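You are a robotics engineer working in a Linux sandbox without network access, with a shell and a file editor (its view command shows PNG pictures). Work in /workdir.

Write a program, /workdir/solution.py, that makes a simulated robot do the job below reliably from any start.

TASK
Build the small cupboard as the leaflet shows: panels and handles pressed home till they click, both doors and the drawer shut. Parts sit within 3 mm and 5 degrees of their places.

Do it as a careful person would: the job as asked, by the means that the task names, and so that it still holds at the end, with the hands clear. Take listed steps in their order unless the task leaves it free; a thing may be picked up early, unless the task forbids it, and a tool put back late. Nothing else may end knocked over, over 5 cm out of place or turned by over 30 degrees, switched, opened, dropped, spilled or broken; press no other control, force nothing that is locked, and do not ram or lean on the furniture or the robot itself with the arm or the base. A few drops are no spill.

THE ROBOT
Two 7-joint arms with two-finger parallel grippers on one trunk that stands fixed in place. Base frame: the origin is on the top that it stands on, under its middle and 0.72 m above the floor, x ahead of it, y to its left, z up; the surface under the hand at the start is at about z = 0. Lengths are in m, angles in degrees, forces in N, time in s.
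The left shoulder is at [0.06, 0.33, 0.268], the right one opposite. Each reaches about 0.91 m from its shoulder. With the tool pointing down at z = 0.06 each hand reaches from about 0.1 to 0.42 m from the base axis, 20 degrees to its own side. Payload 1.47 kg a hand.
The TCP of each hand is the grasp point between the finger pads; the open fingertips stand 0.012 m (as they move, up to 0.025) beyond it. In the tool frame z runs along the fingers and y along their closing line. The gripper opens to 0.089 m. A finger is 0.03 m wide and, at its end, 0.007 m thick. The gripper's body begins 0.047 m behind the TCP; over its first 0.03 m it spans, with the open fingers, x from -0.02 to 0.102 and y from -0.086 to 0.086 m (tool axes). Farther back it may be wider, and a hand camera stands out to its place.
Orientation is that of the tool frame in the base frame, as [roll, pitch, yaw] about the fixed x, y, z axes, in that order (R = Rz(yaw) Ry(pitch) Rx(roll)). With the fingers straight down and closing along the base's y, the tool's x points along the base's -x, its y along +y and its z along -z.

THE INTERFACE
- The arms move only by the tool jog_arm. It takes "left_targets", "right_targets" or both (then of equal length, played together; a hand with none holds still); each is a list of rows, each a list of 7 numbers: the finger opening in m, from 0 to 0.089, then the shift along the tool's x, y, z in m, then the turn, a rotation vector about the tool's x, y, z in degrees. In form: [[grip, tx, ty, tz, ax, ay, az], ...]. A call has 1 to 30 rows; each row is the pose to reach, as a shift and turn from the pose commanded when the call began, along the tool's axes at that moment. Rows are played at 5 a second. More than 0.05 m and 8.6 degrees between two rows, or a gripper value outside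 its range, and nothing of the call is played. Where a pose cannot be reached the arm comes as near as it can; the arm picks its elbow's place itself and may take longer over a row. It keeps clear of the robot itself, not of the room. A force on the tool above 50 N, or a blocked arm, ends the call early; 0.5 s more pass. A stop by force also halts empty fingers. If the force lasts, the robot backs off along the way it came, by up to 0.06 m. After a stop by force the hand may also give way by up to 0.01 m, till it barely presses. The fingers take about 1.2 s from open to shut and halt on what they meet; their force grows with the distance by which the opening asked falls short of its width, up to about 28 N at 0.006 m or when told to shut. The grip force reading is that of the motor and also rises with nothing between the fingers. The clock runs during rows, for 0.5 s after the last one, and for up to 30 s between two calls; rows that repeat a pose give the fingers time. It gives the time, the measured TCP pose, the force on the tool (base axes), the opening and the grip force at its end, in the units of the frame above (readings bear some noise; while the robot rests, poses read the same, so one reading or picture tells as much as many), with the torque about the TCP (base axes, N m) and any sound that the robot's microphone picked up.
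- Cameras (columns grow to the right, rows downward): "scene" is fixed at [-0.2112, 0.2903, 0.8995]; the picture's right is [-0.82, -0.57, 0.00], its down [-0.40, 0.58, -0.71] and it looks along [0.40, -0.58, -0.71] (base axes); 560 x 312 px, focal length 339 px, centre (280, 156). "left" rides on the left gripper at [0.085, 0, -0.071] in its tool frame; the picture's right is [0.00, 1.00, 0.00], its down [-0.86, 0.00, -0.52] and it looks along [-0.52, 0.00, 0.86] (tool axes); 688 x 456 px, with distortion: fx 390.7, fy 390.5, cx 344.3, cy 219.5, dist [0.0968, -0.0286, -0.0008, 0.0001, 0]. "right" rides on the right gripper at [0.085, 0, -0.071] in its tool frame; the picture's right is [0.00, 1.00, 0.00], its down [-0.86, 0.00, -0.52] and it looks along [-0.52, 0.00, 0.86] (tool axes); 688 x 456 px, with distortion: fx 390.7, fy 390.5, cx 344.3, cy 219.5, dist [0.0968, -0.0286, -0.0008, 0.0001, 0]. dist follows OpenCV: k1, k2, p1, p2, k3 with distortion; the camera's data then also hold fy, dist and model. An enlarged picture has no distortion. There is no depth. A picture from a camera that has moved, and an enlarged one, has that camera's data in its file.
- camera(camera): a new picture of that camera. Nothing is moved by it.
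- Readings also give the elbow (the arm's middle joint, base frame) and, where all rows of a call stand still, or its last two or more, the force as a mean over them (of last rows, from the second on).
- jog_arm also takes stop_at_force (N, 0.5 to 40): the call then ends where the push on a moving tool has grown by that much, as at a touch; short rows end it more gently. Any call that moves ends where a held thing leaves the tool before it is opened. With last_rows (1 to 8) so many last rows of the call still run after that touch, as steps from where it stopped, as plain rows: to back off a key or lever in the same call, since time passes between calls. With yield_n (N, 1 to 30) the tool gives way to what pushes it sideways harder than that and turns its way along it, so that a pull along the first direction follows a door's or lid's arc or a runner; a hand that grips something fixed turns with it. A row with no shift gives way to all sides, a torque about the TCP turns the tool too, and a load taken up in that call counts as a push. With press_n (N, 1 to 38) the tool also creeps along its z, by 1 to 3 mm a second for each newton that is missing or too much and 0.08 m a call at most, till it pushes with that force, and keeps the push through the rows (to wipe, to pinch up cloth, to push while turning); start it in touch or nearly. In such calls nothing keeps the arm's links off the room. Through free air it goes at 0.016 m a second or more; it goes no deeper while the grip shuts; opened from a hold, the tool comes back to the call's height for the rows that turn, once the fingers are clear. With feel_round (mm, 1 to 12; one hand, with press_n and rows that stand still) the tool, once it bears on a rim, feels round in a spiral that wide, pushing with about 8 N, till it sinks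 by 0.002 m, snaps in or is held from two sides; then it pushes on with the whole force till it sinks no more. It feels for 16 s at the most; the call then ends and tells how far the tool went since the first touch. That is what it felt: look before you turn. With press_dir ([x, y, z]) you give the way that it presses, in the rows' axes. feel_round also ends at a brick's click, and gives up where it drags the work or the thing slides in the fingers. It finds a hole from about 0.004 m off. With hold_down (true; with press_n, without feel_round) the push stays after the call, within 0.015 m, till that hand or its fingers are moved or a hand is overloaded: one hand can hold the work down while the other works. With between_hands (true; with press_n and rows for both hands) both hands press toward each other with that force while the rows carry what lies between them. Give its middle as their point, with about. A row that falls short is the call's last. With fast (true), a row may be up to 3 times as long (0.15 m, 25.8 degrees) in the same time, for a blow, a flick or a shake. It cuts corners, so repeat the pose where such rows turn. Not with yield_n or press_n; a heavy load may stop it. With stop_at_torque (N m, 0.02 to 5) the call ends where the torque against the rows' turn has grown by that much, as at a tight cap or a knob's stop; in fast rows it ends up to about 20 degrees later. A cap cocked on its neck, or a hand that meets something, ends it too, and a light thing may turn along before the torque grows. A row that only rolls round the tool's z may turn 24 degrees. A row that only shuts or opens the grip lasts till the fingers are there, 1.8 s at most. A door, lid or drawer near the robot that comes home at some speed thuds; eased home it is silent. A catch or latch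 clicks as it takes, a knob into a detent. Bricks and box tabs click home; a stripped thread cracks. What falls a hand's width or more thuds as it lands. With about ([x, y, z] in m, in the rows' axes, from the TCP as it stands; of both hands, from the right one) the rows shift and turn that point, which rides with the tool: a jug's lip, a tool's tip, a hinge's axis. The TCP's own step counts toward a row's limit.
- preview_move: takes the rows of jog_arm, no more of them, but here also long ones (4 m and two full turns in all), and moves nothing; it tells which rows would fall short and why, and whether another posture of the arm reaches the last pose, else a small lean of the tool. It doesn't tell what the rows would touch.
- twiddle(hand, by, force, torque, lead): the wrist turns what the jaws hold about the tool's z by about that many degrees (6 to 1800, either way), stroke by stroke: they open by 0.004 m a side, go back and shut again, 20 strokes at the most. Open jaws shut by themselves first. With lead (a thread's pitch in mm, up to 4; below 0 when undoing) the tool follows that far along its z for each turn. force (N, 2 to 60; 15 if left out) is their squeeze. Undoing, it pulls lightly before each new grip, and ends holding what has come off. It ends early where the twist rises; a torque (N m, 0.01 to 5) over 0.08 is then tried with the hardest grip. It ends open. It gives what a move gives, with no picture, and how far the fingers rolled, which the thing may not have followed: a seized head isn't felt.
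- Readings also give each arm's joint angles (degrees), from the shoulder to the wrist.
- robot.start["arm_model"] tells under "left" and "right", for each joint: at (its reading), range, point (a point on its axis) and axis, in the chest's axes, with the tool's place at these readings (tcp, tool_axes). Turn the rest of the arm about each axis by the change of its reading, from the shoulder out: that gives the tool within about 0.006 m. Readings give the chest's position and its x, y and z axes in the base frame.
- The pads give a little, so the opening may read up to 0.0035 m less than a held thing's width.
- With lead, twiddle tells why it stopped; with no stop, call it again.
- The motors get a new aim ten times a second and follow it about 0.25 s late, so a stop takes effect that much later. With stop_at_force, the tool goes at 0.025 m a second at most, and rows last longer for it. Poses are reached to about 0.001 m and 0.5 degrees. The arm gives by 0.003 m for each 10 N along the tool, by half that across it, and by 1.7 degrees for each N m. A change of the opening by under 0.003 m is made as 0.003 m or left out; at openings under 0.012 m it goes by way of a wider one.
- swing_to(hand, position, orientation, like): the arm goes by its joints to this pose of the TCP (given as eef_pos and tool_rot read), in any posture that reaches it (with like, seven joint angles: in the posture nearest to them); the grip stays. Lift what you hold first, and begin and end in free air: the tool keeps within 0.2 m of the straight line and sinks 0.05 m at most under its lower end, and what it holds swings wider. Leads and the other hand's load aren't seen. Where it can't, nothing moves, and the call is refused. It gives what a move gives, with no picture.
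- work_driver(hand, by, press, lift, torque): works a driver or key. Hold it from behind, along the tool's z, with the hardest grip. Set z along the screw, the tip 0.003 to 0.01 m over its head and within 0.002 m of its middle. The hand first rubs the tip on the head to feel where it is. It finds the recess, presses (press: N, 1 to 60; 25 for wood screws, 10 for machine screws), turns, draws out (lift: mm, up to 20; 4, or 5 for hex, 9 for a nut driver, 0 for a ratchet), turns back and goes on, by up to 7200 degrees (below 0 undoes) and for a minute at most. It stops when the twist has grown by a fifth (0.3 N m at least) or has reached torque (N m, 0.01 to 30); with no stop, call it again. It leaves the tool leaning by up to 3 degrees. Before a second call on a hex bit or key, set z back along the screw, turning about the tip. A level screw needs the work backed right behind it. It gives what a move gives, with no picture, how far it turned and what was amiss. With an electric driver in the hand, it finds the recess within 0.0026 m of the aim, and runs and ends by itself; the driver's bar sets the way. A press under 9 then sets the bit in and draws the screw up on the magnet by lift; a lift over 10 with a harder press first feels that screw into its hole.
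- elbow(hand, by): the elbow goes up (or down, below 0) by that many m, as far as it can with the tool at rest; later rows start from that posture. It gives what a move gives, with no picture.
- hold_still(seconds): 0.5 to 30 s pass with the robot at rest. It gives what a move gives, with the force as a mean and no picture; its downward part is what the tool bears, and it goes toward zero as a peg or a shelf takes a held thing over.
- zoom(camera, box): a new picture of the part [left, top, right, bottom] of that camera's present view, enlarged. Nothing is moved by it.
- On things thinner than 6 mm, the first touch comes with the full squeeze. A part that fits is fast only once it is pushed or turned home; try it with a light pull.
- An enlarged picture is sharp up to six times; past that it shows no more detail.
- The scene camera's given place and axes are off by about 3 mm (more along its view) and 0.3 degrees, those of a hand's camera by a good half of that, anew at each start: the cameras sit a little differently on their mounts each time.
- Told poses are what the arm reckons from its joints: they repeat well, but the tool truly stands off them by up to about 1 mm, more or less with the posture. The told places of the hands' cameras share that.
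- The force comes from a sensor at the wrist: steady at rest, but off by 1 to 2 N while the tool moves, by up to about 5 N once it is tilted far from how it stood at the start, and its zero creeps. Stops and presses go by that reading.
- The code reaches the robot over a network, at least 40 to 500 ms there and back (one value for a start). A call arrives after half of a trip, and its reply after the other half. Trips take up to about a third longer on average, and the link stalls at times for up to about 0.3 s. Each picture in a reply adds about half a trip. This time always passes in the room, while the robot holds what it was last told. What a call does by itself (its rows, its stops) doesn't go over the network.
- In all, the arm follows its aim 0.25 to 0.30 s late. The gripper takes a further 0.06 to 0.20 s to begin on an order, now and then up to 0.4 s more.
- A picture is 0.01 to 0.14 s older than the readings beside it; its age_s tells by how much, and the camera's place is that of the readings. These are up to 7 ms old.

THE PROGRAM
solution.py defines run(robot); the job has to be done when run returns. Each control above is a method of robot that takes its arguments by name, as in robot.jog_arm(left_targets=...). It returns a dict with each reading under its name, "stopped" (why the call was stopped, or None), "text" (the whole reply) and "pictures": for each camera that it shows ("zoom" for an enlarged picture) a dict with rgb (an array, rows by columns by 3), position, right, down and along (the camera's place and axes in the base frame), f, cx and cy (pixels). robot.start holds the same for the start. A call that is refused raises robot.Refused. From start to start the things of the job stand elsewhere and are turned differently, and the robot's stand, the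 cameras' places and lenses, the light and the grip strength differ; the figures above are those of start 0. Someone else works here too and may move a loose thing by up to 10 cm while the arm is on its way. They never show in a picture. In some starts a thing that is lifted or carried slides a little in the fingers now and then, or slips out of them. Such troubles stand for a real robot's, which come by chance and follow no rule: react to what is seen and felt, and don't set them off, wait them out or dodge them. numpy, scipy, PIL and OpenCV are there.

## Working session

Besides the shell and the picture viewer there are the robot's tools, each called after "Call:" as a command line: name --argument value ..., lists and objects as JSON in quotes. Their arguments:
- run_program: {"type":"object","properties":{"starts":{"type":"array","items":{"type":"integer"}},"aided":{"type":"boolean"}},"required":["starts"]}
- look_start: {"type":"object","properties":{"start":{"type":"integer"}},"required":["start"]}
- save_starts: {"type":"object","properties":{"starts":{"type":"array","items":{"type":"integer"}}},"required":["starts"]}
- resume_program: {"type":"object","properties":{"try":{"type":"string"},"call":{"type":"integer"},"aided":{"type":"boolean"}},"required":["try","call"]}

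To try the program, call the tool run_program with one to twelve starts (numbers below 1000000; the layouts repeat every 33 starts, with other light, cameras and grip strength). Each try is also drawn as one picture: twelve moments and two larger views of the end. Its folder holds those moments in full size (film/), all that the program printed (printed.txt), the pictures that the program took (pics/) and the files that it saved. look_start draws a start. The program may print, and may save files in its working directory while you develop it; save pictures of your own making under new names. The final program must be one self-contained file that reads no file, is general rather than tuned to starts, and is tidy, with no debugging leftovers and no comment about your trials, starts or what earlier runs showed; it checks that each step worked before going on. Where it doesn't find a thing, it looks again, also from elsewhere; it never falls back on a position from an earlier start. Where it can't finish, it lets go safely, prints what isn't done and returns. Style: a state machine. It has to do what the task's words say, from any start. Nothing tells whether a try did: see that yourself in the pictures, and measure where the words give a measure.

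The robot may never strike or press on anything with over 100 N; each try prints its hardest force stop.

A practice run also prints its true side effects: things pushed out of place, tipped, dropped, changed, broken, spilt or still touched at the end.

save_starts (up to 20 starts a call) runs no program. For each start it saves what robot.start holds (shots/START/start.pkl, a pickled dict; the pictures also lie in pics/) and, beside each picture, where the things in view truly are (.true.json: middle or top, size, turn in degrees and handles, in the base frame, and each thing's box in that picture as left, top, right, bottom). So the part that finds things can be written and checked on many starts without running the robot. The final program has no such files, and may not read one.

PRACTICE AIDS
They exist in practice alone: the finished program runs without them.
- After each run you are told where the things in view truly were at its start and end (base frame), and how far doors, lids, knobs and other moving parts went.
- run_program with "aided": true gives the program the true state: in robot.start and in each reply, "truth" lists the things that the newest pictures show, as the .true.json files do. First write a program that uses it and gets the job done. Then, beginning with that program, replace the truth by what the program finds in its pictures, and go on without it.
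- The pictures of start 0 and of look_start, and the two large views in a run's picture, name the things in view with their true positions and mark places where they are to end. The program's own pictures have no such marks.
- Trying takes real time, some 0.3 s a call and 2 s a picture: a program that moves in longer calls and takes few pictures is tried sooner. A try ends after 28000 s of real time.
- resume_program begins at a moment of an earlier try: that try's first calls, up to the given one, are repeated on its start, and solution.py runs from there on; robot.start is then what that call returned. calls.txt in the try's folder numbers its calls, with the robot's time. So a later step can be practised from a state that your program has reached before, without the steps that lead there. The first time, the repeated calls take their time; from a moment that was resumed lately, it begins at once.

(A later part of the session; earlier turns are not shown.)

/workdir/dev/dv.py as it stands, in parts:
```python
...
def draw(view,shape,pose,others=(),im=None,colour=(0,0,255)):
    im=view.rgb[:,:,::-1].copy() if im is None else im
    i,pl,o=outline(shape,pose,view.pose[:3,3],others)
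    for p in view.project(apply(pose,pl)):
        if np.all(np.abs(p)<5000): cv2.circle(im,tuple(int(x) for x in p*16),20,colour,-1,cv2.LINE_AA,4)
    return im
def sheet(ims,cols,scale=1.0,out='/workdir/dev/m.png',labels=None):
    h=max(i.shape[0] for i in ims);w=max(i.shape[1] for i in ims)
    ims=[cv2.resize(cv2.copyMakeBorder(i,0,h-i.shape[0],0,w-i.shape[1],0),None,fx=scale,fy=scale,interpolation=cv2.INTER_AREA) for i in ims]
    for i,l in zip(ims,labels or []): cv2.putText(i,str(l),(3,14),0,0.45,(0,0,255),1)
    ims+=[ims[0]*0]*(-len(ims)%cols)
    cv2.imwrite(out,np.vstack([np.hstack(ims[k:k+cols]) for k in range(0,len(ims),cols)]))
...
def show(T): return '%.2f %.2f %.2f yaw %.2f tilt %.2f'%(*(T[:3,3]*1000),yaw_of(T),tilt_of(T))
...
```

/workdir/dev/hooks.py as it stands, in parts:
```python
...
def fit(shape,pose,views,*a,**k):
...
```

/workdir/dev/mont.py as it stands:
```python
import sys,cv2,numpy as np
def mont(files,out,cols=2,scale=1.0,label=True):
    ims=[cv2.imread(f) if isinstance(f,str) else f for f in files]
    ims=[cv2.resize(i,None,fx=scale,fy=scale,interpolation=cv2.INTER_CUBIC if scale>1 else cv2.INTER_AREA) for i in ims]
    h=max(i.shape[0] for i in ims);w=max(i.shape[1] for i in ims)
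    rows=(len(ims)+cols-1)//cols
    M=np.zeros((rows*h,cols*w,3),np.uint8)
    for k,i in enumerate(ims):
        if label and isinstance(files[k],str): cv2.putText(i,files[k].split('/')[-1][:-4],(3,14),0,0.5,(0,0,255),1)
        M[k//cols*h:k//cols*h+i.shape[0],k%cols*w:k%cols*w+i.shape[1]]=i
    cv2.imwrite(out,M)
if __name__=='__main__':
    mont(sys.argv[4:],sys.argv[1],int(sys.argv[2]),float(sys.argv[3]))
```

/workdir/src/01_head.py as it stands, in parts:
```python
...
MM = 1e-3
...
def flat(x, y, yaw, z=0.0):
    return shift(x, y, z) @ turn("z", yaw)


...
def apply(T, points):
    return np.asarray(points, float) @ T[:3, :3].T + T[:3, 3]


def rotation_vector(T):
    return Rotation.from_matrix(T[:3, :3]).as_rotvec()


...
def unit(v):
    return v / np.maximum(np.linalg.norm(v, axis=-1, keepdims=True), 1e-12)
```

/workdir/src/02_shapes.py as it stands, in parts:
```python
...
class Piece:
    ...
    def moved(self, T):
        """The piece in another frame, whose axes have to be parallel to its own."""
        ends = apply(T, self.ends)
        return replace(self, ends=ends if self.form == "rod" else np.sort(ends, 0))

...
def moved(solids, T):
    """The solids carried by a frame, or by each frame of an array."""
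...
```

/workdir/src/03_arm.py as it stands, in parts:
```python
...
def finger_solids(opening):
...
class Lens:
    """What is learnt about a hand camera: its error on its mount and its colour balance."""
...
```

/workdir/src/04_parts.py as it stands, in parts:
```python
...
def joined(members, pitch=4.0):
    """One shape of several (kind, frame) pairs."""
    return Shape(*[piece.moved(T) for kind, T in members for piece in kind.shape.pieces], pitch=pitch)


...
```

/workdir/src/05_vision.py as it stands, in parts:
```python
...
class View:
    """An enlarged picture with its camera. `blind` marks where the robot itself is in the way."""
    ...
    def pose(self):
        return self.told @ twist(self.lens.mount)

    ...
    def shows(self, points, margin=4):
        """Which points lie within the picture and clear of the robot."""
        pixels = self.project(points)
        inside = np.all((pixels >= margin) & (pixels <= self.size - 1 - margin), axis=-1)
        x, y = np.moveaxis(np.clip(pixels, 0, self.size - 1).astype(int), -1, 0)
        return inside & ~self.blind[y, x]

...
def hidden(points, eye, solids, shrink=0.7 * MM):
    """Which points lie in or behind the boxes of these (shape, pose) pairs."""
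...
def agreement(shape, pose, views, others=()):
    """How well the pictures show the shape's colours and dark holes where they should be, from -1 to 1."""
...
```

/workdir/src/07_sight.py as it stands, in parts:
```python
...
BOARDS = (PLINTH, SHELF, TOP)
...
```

```bash
cd /workdir && cat > dev/lg.py <<'E'
exec(open('/workdir/dev/dv.py').read())
KINDS={k.name:k for k in list(globals().values()) if isinstance(k,Kind)}
def d6(T): return '%s %s'%(T[:3,3]*1000,np.degrees(rotation_vector(T)))
def load(run):
    d=sorted(glob.glob(f'/workdir/runs/{run}*'))[0]; L=pickle.load(open(d+'/log.pkl','rb'))
    return L
def V(e):
    P=e['told']; p=dict(rgb=cv2.imdecode(e['png'],1),position=P[:3,3],right=P[:3,0],down=P[:3,1],along=P[:3,2],f=e['f'],cx=e['centre'][0]+.5,cy=e['centre'][1]+.5)
    v=View(p,Lens(e['lens'][0].copy(),e['lens'][1]),moved(finger_solids(e['width']),e['pose']),np.zeros((0,16))); v.blind|=cv2.imdecode(e['blind'],0)>0
    return v
def cup(e):
    return next(T for n,T in e['things'] if n in('cupboard','plinth')), [(KINDS[n],T) for n,T in e['members']]
def pic(e,over=True):
    v=V(e); im=v.rgb[:,:,::-1].copy()
    if over:
        for n,T in e['things']:
            sh=joined(cup(e)[1]) if n=='cupboard' else KINDS[n].shape
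            if n not in('leaflet','insert'): draw(v,sh,T,im=im,colour=(255,128,0))
        if e['load']: draw(v,joined([(KINDS[n],T) for n,T in e['members']]) if e['load'][0]=='cupboard' else KINDS[e['load'][0]].shape,e['pose']@e['load'][1],im=im)
    return im
if __name__=='__main__' and len(sys.argv)>2:
    L=load(sys.argv[1]); idx=[int(a) for a in sys.argv[4:]]
    sheet([pic(L[abs(i)],i>=0) for i in idx],int(sys.argv[2]),float(sys.argv[3]),labels=['%d %s'%(i,L[abs(i)]['who'][-1]) for i in idx])
E
python dev/lg.py 016 3 0.7 -5 -6 -7; python - <<'E'
exec(open('/workdir/dev/lg.py').read().split("if __name__")[0])
L=load('016')
for i,c in ((5,(.172,-.118,175)),(7,(.392,-.09,-15))):
    v=V(L[i])
    for k in BOARDS:
        for y in (0,180):
            T,q=fit(k.shape,flat(c[0],c[1],c[2]+y),[v],reaches=(5,2.5,1.2))
            eye,world=v.pose[:3,3],apply(T,k.shape.skin); keep=v.shows(world)&~hidden(world+unit(eye-world)*.3*MM,eye,[(k.shape,T)],0)
            print(i,k.name,y,'q%.2f a%.2f'%(q,agreement(k.shape,T,[v])),{c:int((k.shape.skin_colour[keep]==c).sum()) for c in set(k.shape.skin_colour)},show(T))
E
```

```text
5 plinth 0 q0.41 a-0.01 {np.str_('dark'): 88, np.str_('teal'): 500} 171.77 -118.52 0.00 yaw 175.01 tilt 0.00
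5 plinth 180 q0.38 a-0.01 {np.str_('dark'): 88, np.str_('teal'): 500} 171.78 -118.41 0.00 yaw -5.00 tilt 0.00
5 shelf 0 q0.54 a0.70 {np.str_('dark'): 72, np.str_('teal'): 516} 171.72 -115.67 0.00 yaw 174.73 tilt 0.00
5 shelf 180 q0.41 a0.36 {np.str_('dark'): 72, np.str_('teal'): 516} 171.58 -118.35 0.00 yaw -5.09 tilt 0.00
5 top 0 q0.43 a-0.02 {np.str_('yellow'): 46, np.str_('teal'): 466} 170.66 -118.41 0.00 yaw 174.94 tilt 0.00
5 top 180 q0.54 a0.87 {np.str_('yellow'): 0, np.str_('teal'): 510} 170.66 -118.41 0.00 yaw -5.06 tilt 0.00
7 plinth 0 q0.23 a-0.13 {np.str_('dark'): 88, np.str_('teal'): 500} 390.12 -91.46 0.00 yaw -16.41 tilt 0.00
7 plinth 180 q0.30 a-0.13 {np.str_('dark'): 88, np.str_('teal'): 500} 390.02 -89.47 0.00 yaw 165.16 tilt 0.00
7 shelf 0 q0.23 a-0.12 {np.str_('dark'): 72, np.str_('teal'): 516} 389.92 -91.26 0.00 yaw -16.35 tilt 0.00
7 shelf 180 q0.28 a-0.12 {np.str_('dark'): 72, np.str_('teal'): 516} 389.75 -91.09 0.00 yaw 163.82 tilt 0.00
7 top 0 q0.50 a0.75 {np.str_('yellow'): 0, np.str_('teal'): 510} 388.82 -89.00 0.00 yaw -14.81 tilt 0.00
7 top 180 q0.39 a-0.09 {np.str_('yellow'): 46, np.str_('teal'): 466} 388.82 -88.99 0.00 yaw 165.20 tilt 0.00
```

View /workdir/dev/m.png

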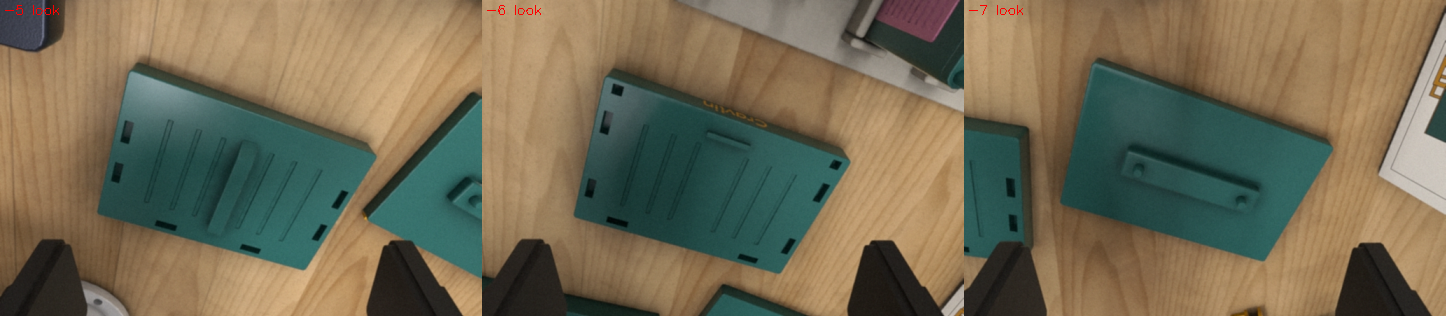

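```bash
cd /workdir; wc -l src/*.py dev/*.py; ls runs | tail -20
```

```text
    97 src/01_head.py
   152 src/02_shapes.py
   210 src/03_arm.py
   137 src/04_parts.py
   271 src/05_vision.py
   150 src/06_world.py
   221 src/07_sight.py
   141 src/08_plan.py
   289 src/09_build.py
    43 dev/dv.py
    67 dev/hooks.py
    32 dev/kin.py
    12 dev/kin0.py
    30 dev/layouts.py
    23 dev/lg.py
    24 dev/meas1.py
    16 dev/meas2.py
    13 dev/mont.py
    27 dev/rect.py
     6 dev/showlog.py
    13 dev/stats.py
    11 dev/sv.py
    13 dev/t1.py
    24 dev/t10.py
    29 dev/t11.py
    25 dev/t12.py
    53 dev/t13.py
    35 dev/t2.py
     5 dev/t3.py
    10 dev/t4.py
    14 dev/t5.py
    11 dev/t6.py
     6 dev/t7.py
    32 dev/t8.py
    17 dev/t9.py
    31 dev/x1.py
    16 dev/x10.py
    40 dev/x2.py
    25 dev/x3.py
    31 dev/x4.py
    35 dev/x5.py
    33 dev/x6.py
    62 dev/x7.py
    30 dev/x8.py
    19 dev/x8b.py
    15 dev/x9.py
    47 dev/xlib.py
    36 dev/xparts.py
  2679 total
009_start40
010_start40
011_start7
012_start7
013_start7
014_start35
014_start37
015_start33
015_start34
015_start36
015_start38
015_start39
015_start42
015_start44
015_start46
015_start49
015_start51
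015_start53
015_start61
016_start40
```

```bash
cd /workdir; cat src/01_head.py src/02_shapes.py src/03_arm.py
```

```text
"""Builds the small cupboard in the order of its leaflet, with two arms and their hand cameras."""
from contextlib import suppress
from dataclasses import dataclass, field, replace
from functools import cache
from itertools import product

import cv2
import numpy as np
from scipy.optimize import least_squares
from scipy.spatial import ConvexHull
from scipy.spatial.transform import Rotation

MM = 1e-3
UP = np.array([0.0, 0.0, 1.0])


class Trouble(Exception):
    """A step did not work out."""


# ---------------------------------------------------------------- frames (4 x 4 matrices)

def frame(position=(0, 0, 0), rotation=None):
    T = np.eye(4)
    T[:3, 3] = position
    if rotation is not None:
        T[:3, :3] = rotation
    return T


def shift(x=0.0, y=0.0, z=0.0):
    return frame((x, y, z))


def turn(axis, degrees):
    """A turn about one axis; an array of angles gives an array of frames."""
    angle = np.radians(degrees)
    i, j = {"x": (1, 2), "y": (2, 0), "z": (0, 1)}[axis]
    T = np.zeros(np.shape(angle) + (4, 4)) + np.eye(4)
    T[..., i, i] = T[..., j, j] = np.cos(angle)
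    T[..., j, i] = np.sin(angle)
    T[..., i, j] = -T[..., j, i]
    return T


def flat(x, y, yaw, z=0.0):
    return shift(x, y, z) @ turn("z", yaw)


def twist(v):
    """The frame of a shift and a rotation vector."""
    return frame(v[:3], cv2.Rodrigues(np.array(v[3:6], float))[0])


def inverse(T):
    return frame(-T[:3, :3].T @ T[:3, 3], T[:3, :3].T)


def apply(T, points):
    return np.asarray(points, float) @ T[:3, :3].T + T[:3, 3]


def rotation_vector(T):
    return Rotation.from_matrix(T[:3, :3]).as_rotvec()


def yaw_of(T):
    return np.degrees(np.arctan2(T[1, 0], T[0, 0]))


def tilt_of(T):
    return np.degrees(np.arccos(np.clip(T[2, 2], -1, 1)))


def gap(A, B):
    """Distance (m) and angle (degrees) between two frames."""
    cosine = (np.trace(A[:3, :3].T @ B[:3, :3]) - 1) / 2
    return np.linalg.norm(A[:3, 3] - B[:3, 3]), np.degrees(np.arccos(np.clip(cosine, -1, 1)))


def line(A, B, step=0.03):
    """Evenly spaced frames that lead from A to B, without A."""
    distance, angle = gap(A, B)
    count = int(max(1, np.ceil(distance / step), np.ceil(angle / 6)))
    spin = rotation_vector(inverse(A) @ B)
    return [frame(A[:3, 3] + share * (B[:3, 3] - A[:3, 3]), A[:3, :3] @ cv2.Rodrigues(share * spin)[0])
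            for share in np.arange(1, count + 1) / count]


def wrap(degrees):
    return (degrees + 180) % 360 - 180


def unit(v):
    return v / np.maximum(np.linalg.norm(v, axis=-1, keepdims=True), 1e-12)


# ---------------------------------------------------------------- shapes (given in mm)

@dataclass
class Piece:
    """A box or flat rectangular hole between two corners, or a round rod between two ends."""
    form: str
    colour: str
    ends: np.ndarray
    radius: float

    def moved(self, T):
        """The piece in another frame, whose axes have to be parallel to its own."""
        ends = apply(T, self.ends)
        return replace(self, ends=ends if self.form == "rod" else np.sort(ends, 0))

    def corners(self):
        """Points whose hull is about the piece."""
        if self.form != "rod":
            return corners_of(self.ends)
        _, u, v = np.linalg.svd([self.ends[1] - self.ends[0]])[2]
        ring = np.arange(12)[:, None] * np.pi / 6
        return (self.ends[:, None] + self.radius * (np.cos(ring) * u + np.sin(ring) * v)).reshape(-1, 3)

    def skin(self, pitch):
        """Points all over the faces, well inside their edges."""
        a, b = self.ends
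        if self.form == "rod":
            count = int(np.linalg.norm(b - a) / pitch) + 3
            return np.linspace(a, b, count)[1:-1]
        inset = np.minimum((b - a) / 2, 2 * MM)
        lines = [np.linspace(p, q, int((q - p) / pitch) + 2) for p, q in zip(a + inset, b - inset)]
        if self.form == "hole":
            return np.array(list(product(*lines)))
        return np.array([p for k in range(3) for p in product(*lines[:k], self.ends[:, k], *lines[k + 1:])])

    def solid(self):
        """Middle, three axes, three half sizes and a rounding, as one row."""
        a, b = self.ends
        if self.form == "box":
            return np.r_[(a + b) / 2, np.eye(3).ravel(), (b - a) / 2, 0]
        axes = np.linalg.svd([b - a])[2]
        return np.r_[(a + b) / 2, axes.ravel(), max(np.linalg.norm(b - a) / 2 - self.radius, 0), 0, 0, self.radius]

    def edges(self, pitch):
        """Points along the edges, each with its tangent and the normals of the faces that meet there."""
        def along(a, b, pitch=pitch):
            return np.linspace(a, b, max(2, round(np.linalg.norm(b - a) / pitch)) + 2)[1:-1]

        if self.form == "rod":
            for p, side in product(along(*self.ends), (-1, 1)):
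                yield p, unit(self.ends[1] - self.ends[0]) * side, UP, UP
        elif self.form == "hole":
            ring = corners_of(self.ends)[[6, 2, 0, 4]]
            for a, b in zip(ring, np.roll(ring, -1, 0)):
                for p in along(a, b, 2.5 * MM):
                    yield p, unit(a - b), UP, UP
        else:
            inner, axes = self.ends + [[self.radius], [-self.radius]], np.eye(3)
            for k, i, j in product(range(3), (0, 1), (0, 1)):
                u, v = (k + 1) % 3, (k + 2) % 3
                a, b = inner.copy()
                a[u] = b[u] = inner[i, u]
                a[v] = b[v] = inner[j, v]
                for p in along(a, b):
                    yield p, axes[k], axes[u] * (2 * i - 1), axes[v] * (2 * j - 1)


def box(x, y, z, colour="teal", bevel=0.8):
    """A box by its three ranges; a single number stands for a range around zero."""
    ranges = [sorted(r) if np.ndim(r) else (-r, r) for r in (x, y, z)]
    return Piece("box", colour, np.array(ranges, float).T * MM, bevel * MM)


def rod(a, b, radius, colour="teal"):
    return Piece("rod", colour, np.array([a, b], float) * MM, radius * MM)


def hole(x, y, z, half_x, half_y):
    return Piece("hole", "dark", np.array([[x - half_x, y - half_y, z], [x + half_x, y + half_y, z]]) * MM, 0.0)


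def corners_of(bounds):
    return np.array([[bounds[i, 0], bounds[j, 1], bounds[k, 2]] for i, j, k in product((0, 1), repeat=3)])


def solids_of(*pieces):
    return np.array([p.solid() for p in pieces if p.form != "hole"])


class Shape:
    """A rigid set of pieces, with points on their edges and faces for matching it to pictures."""

    def __init__(self, *pieces, pitch=4.0):
        self.pieces = pieces
        self.solids = solids_of(*pieces)
        self.boxes = np.array([p.ends for p in pieces if p.form == "box"]).reshape(-1, 2, 3)
        rows = [(*edge, p.radius, p.form, p.colour) for p in pieces for edge in p.edges(pitch * MM)]
        (self.point, self.tangent, self.face_a, self.face_b,
         self.radius, self.form, self.colour) = map(np.array, zip(*rows))
        skins = [p.skin(2 * pitch * MM) for p in pieces]
        self.skin = np.vstack(skins)
        self.skin_colour = np.repeat([p.colour for p in pieces], [len(s) for s in skins])
        self.extent = np.vstack([p.corners() for p in pieces])
        self.bounds = np.array([self.extent.min(0), self.extent.max(0)])
        self.corners = corners_of(self.bounds)
        self.middle = self.bounds.mean(0)


# ---------------------------------------------------------------- distances between solids

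def moved(solids, T):
    """The solids carried by a frame, or by each frame of an array."""
    T = np.reshape(T, (-1, 1, 4, 4))
    R = np.swapaxes(T[..., :3, :3], -1, -2)
    result = np.zeros((len(T), 1, 1)) + solids
    result[..., :3] = (solids[:, None, :3] @ R)[..., 0, :] + T[..., :3, 3]
    result[..., 3:12] = (solids[:, 3:12].reshape(-1, 3, 3) @ R).reshape(len(T), -1, 9)
    return result.reshape(-1, 16)


def lowest(solids):
    return np.min(solids[:, 2] - np.sum(np.abs(solids[:, 5:12:3]) * solids[:, 12:15], 1) - solids[:, 15])


def distances(points, solids):
    """How far each point is from each solid."""
    local = np.einsum("sij,psj->psi", solids[:, 3:12].reshape(-1, 3, 3), points[:, None] - solids[:, :3])
    return np.linalg.norm(np.maximum(np.abs(local) - solids[:, 12:15], 0), axis=2) - solids[:, 15]


def clearance(a, b, enough=0.04):
    """The smallest gap between two sets of solids, below zero where they overlap."""
    reach_a, reach_b = (np.linalg.norm(s[:, 12:15], axis=1) + s[:, 15] for s in (a, b))
    i, j = np.nonzero(np.linalg.norm(a[:, None, :3] - b[:, :3], axis=2) < reach_a[:, None] + reach_b + enough)
    if not len(i):
        return enough
    a, b = a[i], b[j]
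    A, B = a[:, 3:12].reshape(-1, 3, 3), b[:, 3:12].reshape(-1, 3, 3)

    def nearest(s, axes, p):
        local = np.einsum("kij,kj->ki", axes, p - s[:, :3])
        return s[:, :3] + np.einsum("kij,ki->kj", axes, np.clip(local, -s[:, 12:15], s[:, 12:15]))

    on_b = nearest(b, B, nearest(a, A, nearest(b, B, a[:, :3])))
    crossed = np.cross(A[:, :, None], B[:, None]).reshape(-1, 9, 3)
    ways = unit(np.concatenate([A, B, crossed, (on_b - nearest(a, A, on_b))[:, None]], 1) + 1e-9)
    gaps = np.abs(ways @ (b - a)[:, :3, None])
    for s, axes in ((a, A), (b, B)):
        gaps -= np.abs(ways @ np.swapaxes(axes, 1, 2)) @ s[:, 12:15, None] + s[:, 15, None, None]
    return min(enough, gaps.max(1).min())


# ---------------------------------------------------------------- the arms

LINKS = np.array([[0, 0, 0], [0, 0, 0], [0, 0, 293], [52.5, 0, 0], [-77.5, 0, 342.5], [0, 0, 0], [-76, 0, 97]]) * MM
FLANGE = shift(z=149.8 * MM) @ turn("z", 180)
DOWN = turn("y", 180)
CAMERA = shift(0.085, 0, -0.071) @ turn("y", -31.15) @ turn("z", 90)
WIDE = 0.089
LINK_SOLIDS = [
    solids_of(rod((0, 0, -330), (0, 0, 58), 58), rod((0, -105, 0), (0, 105, 0), 60)),
    solids_of(rod((0, 0, 0), (0, 0, 280), 58)),
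    solids_of(rod((52.5, -98, 0), (52.5, 98, 0), 58)),
    solids_of(rod((-70, 0, -10), (-77.5, 0, 350), 50)),
    solids_of(rod((0, -80, 0), (0, 80, 0), 45)),
    solids_of(rod((42, 0, -5), (-118, 0, 15), 42), rod((-76, 0, -42), (-76, 0, 112), 42)),
]
PALM = solids_of(box(23, 52, (-85, -45)), box(37, 53, (-180, -85)), box((-57, -33), 20, (-118, -82)),
                 box((78, 114), 14, (-100, -62)), box((37, 80), 6, (-128, -92)))
JOINT_GIVE = np.array([3.0, 1.1, 1.3, 0.95, 1.3, 2.3, 2.0]) * 1e-3
TOOL_GIVE = np.array([0.12, 0.12, 0.25]) * MM


def fingertips(opening):
    """How far the fingertips stand beyond the TCP."""
    return np.interp(opening, [0, 0.02, 0.035, 0.06, WIDE], [24.3, 25.3, 24.6, 20.9, 12.0]) * MM


def finger_solids(opening):
    half, tip = opening / 2 / MM, fingertips(opening) / MM
    return solids_of(*[piece for s in (-1, 1) for piece in (
        box(15.5, (s * half, s * (half + 7)), (tip - 10, tip)),
        box(16, (s * half, s * (half + 14)), (tip - 42, tip - 10)),
        box(13, (s * (half + 3), s * (half + 26)), (tip - 70, tip - 42)),
        box(6, (s * (half + 20), s * min(half + 52, 87)), (tip - 95, tip - 54)))])


def hand_solids(opening):
    return np.vstack([finger_solids(opening), PALM])


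@dataclass
class Lens:
    """What is learnt about a hand camera: its error on its mount and its colour balance."""
    mount: np.ndarray = field(default_factory=lambda: np.zeros(6))
    balance: np.ndarray = None
    calibrated: bool = False


class Arm:
    """One arm: its geometry, its latest readings and its plain moves."""

    def __init__(self, robot, side):
        self.robot, self.side = robot, side
        model = robot.start["arm_model"][side]
        self.limits = np.array(model["range"]).T + [[7], [-7]]
        self.shoulder = np.add(robot.start["chest position"], model["point"][0])
        self.signs = np.where(np.arange(7) % 2, 1, np.sign(model["axis"][0][2]))
        self.lens = Lens()
        self.load = None
        self.heard = []
        self._read(robot.start)
        self.aim = self.pose
        self.opening = min(self.width, WIDE)

    # ---- geometry

    def frames(self, joints):
        """The frames of the seven links and of the tool."""
        angles = np.moveaxis(np.asarray(joints) * self.signs, -1, 0)
        result = [frame(self.shoulder)]
        for k, (link, angle) in enumerate(zip(LINKS, angles)):
            result.append(result[-1] @ frame(link) @ turn("zy"[k % 2], angle))
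        return result[1:] + [result[-1] @ FLANGE]

    def _posture(self, pose, roll, swivel):
        """Joint angles for given angles of the last and the third joint, and how far the forearm
        then is from standing square to the wrist's axis."""
        wrist = pose @ inverse(FLANGE) @ turn("z", -roll) @ frame(-LINKS[6])
        x, y, z = np.moveaxis(wrist[..., :3, 3] - self.shoulder, -1, 0)
        upper, fore = complex(*(LINKS[2] + LINKS[3])[::-2]), complex(*LINKS[4][::-2])
        with np.errstate(invalid="ignore"):
            bend = np.arccos((x * x + y * y + z * z - abs(upper) ** 2 - abs(fore) ** 2) / (2 * abs(upper * fore)))
            elbow = np.where(bend > 0.25, bend, np.nan) + np.angle(upper / fore)
            span = upper + fore * np.exp(1j * elbow)
            aside, ahead = span.imag * np.sin(np.radians(swivel)), span.imag * np.cos(np.radians(swivel))
            out = np.sqrt(x * x + y * y - aside * aside)
        angles = [np.degrees(np.arctan2(y, x) - np.arctan2(aside, out)),
                  wrap(np.degrees(np.arctan2(out, z) - np.arctan2(ahead, span.real))), swivel, np.degrees(elbow)]
        forearm = turn("z", angles[0]) @ turn("y", angles[1]) @ turn("z", swivel) @ turn("y", angles[3])
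        rest = np.swapaxes(forearm[..., :3, :3], -1, -2) @ wrist[..., :3, :3]
        angles += [np.degrees(np.arctan2(-rest[..., 0, 1], rest[..., 1, 1])),
                   np.degrees(np.arctan2(-rest[..., 2, 0], rest[..., 2, 2])), roll]
        return np.stack(np.broadcast_arrays(*angles), -1) * self.signs, rest[..., 2, 1]

    def postures(self, pose, near=None):
        """Joint angles that reach a pose: the most relaxed first, or the nearest to given ones."""
        rolls, swivels = np.arange(-170.0, 171, 5), np.array([0.0, -30, 30, -60, 60])
        miss = self._posture(pose, rolls[:, None], swivels)[1]
        i, j = np.nonzero(miss[:-1] * miss[1:] <= 0)
        share = miss[i, j] / (miss[i, j] - miss[i + 1, j] + 1e-12)
        joints, miss = self._posture(pose, rolls[i] + 5 * share, swivels[j])
        joints = joints[np.all((joints > self.limits[0]) & (joints < self.limits[1]), 1) & (np.abs(miss) < 0.02)]
        return joints[np.argsort(strain(joints) if near is None else np.abs(joints - near).sum(1))]

    def links(self, joints):
        """The solids of the links beyond the shoulder."""
        frames = self.frames(joints)
        return np.vstack([moved(LINK_SOLIDS[k], frames[k]) for k in range(1, 6)])

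    def trunk(self, joints):
        """The solids of the shoulder and the upper arm, which the hand has to keep clear of."""
        frames = self.frames(joints)
        return np.vstack([moved(LINK_SOLIDS[k], frames[k]) for k in range(2)])

    def hand(self):
        """The solids of the hand and its load, in the tool's frame."""
        if self.load is None:
            return hand_solids(self.opening)
        return np.vstack([hand_solids(self.width), moved(self.load.thing.kind.shape.solids, self.load.seat)])

    def give(self, force):
        """How far the TCP yields to a force on it."""
        frames = self.frames(self.joints)
        axes = np.array([T[:3, 2 - k % 2] for k, T in enumerate(frames[:7])])
        levers = np.cross(axes, frames[7][:3, 3] - np.array([T[:3, 3] for T in frames[:7]]))
        tool = self.pose[:3, :3]
        return levers.T @ (JOINT_GIVE * (levers @ force)) + tool @ (TOOL_GIVE * (tool.T @ force))

    # ---- moves

    def _read(self, reply):
        def get(name):
            return np.array(reply[f"{self.side}_{name}"], float)

        self.pose = frame(get("eef_pos"), Rotation.from_euler("xyz", get("tool_rot"), degrees=True).as_matrix())
        self.joints, self.width = get("joint angles"), float(get("width"))
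        self.force = get("mean force" if f"{self.side}_mean force" in reply else "ft_force")
        self.stopped = reply.get("stopped")
        if reply.get("heard"):
            self.heard.append(reply["heard"])

    def _call(self, control, **arguments):
        try:
            self._read(getattr(self.robot, control)(**arguments))
        except self.robot.Refused as refusal:
            raise Trouble(f"the {self.side} arm cannot move as asked ({refusal})") from None
        if self.stopped:
            self.aim = self.pose
        if self.load is not None and self.width < self.load.grasp.width - 5 * MM:
            thing, self.load = self.load.thing, None
            thing.pose, thing.lost = self.pose.copy(), True
            raise Trouble(f"the {thing.kind.name} slipped out of the fingers")

    def swing(self, pose, joints):
        angles = Rotation.from_matrix(pose[:3, :3]).as_euler("xyz", degrees=True)
        self._call("swing_to", hand=self.side, position=pose[:3, 3].tolist(), orientation=angles.tolist(),
                   like=joints.tolist())
        if self.stopped:
            raise Trouble(f"the {self.side} arm was stopped on its way ({self.stopped})")
        self.aim = pose

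    def jog(self, poses, **options):
        """Plays the poses as rows, and tells whether all of them were played."""
        for start in range(0, len(poses), 30):
            part = poses[start:start + 30]
            steps = [inverse(self.aim) @ pose for pose in part]
            rows = [[self.opening, *T[:3, 3].tolist(), *np.degrees(rotation_vector(T)).tolist()] for T in steps]
            self._call("jog_arm", **{f"{self.side}_targets": rows}, **options)
            if self.stopped:
                return False
            self.aim = part[-1]
        return True

    def slide(self, goal, step=0.03):
        if not self.jog(line(self.aim, goal, step) + [goal]):
            raise Trouble(f"the {self.side} arm was stopped on its way ({self.stopped})")

    def feel(self, goal, force=3.0, step=2 * MM):
        """Moves slowly towards the goal, and tells whether the hand met something on its way."""
        return not self.jog(line(self.aim, goal, step) + [goal], stop_at_force=force)

    def settle(self, goal, step=0.03):
        """Moves to the goal and makes up for most of what the arm falls short of it."""
        self.slide(goal, step)
        if gap(self.pose, goal)[0] > 0.5 * MM:
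            self.slide(frame(0.6 * (goal - self.pose)[:3, 3]) @ self.aim)

    def grip(self, opening):
        if abs(opening - self.opening) > 0.5 * MM:
            self.opening = float(opening)
            self.jog([self.aim] * 2)

    def picture(self, points=None, margin=20):
        """An undistorted picture of the part of the camera's view that holds these points."""
        area = np.array([[0.0, 0.0], [688.0, 456.0]])
        if points is not None:
            local = apply(inverse(self.pose @ CAMERA), points)
            slopes = np.clip(local[:, :2] / np.maximum(local[:, 2:], 0.01), -1.2, 1.2)
            square = np.sum(slopes * slopes, 1, keepdims=True)
            pixels = [344, 220] + 391 * slopes * (1 + 0.097 * square - 0.029 * square * square)
            area = np.clip([pixels.min(0) - margin, pixels.max(0) + margin], area[0] + [[0], [60]],
                           area[1] - [[60], [0]])
        return self.robot.zoom(camera=self.side, box=area.ravel().tolist())["pictures"]["zoom"]


def strain(joints):
    """How far postures are from a relaxed one."""
    return (np.abs(joints[..., 2]) + 0.5 * np.abs(joints[..., 4]) + 0.1 * np.abs(joints[..., 6])
            + np.maximum(0, 55 - joints[..., 3]) + np.maximum(0, joints[..., 3] - 160)) / 100
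```

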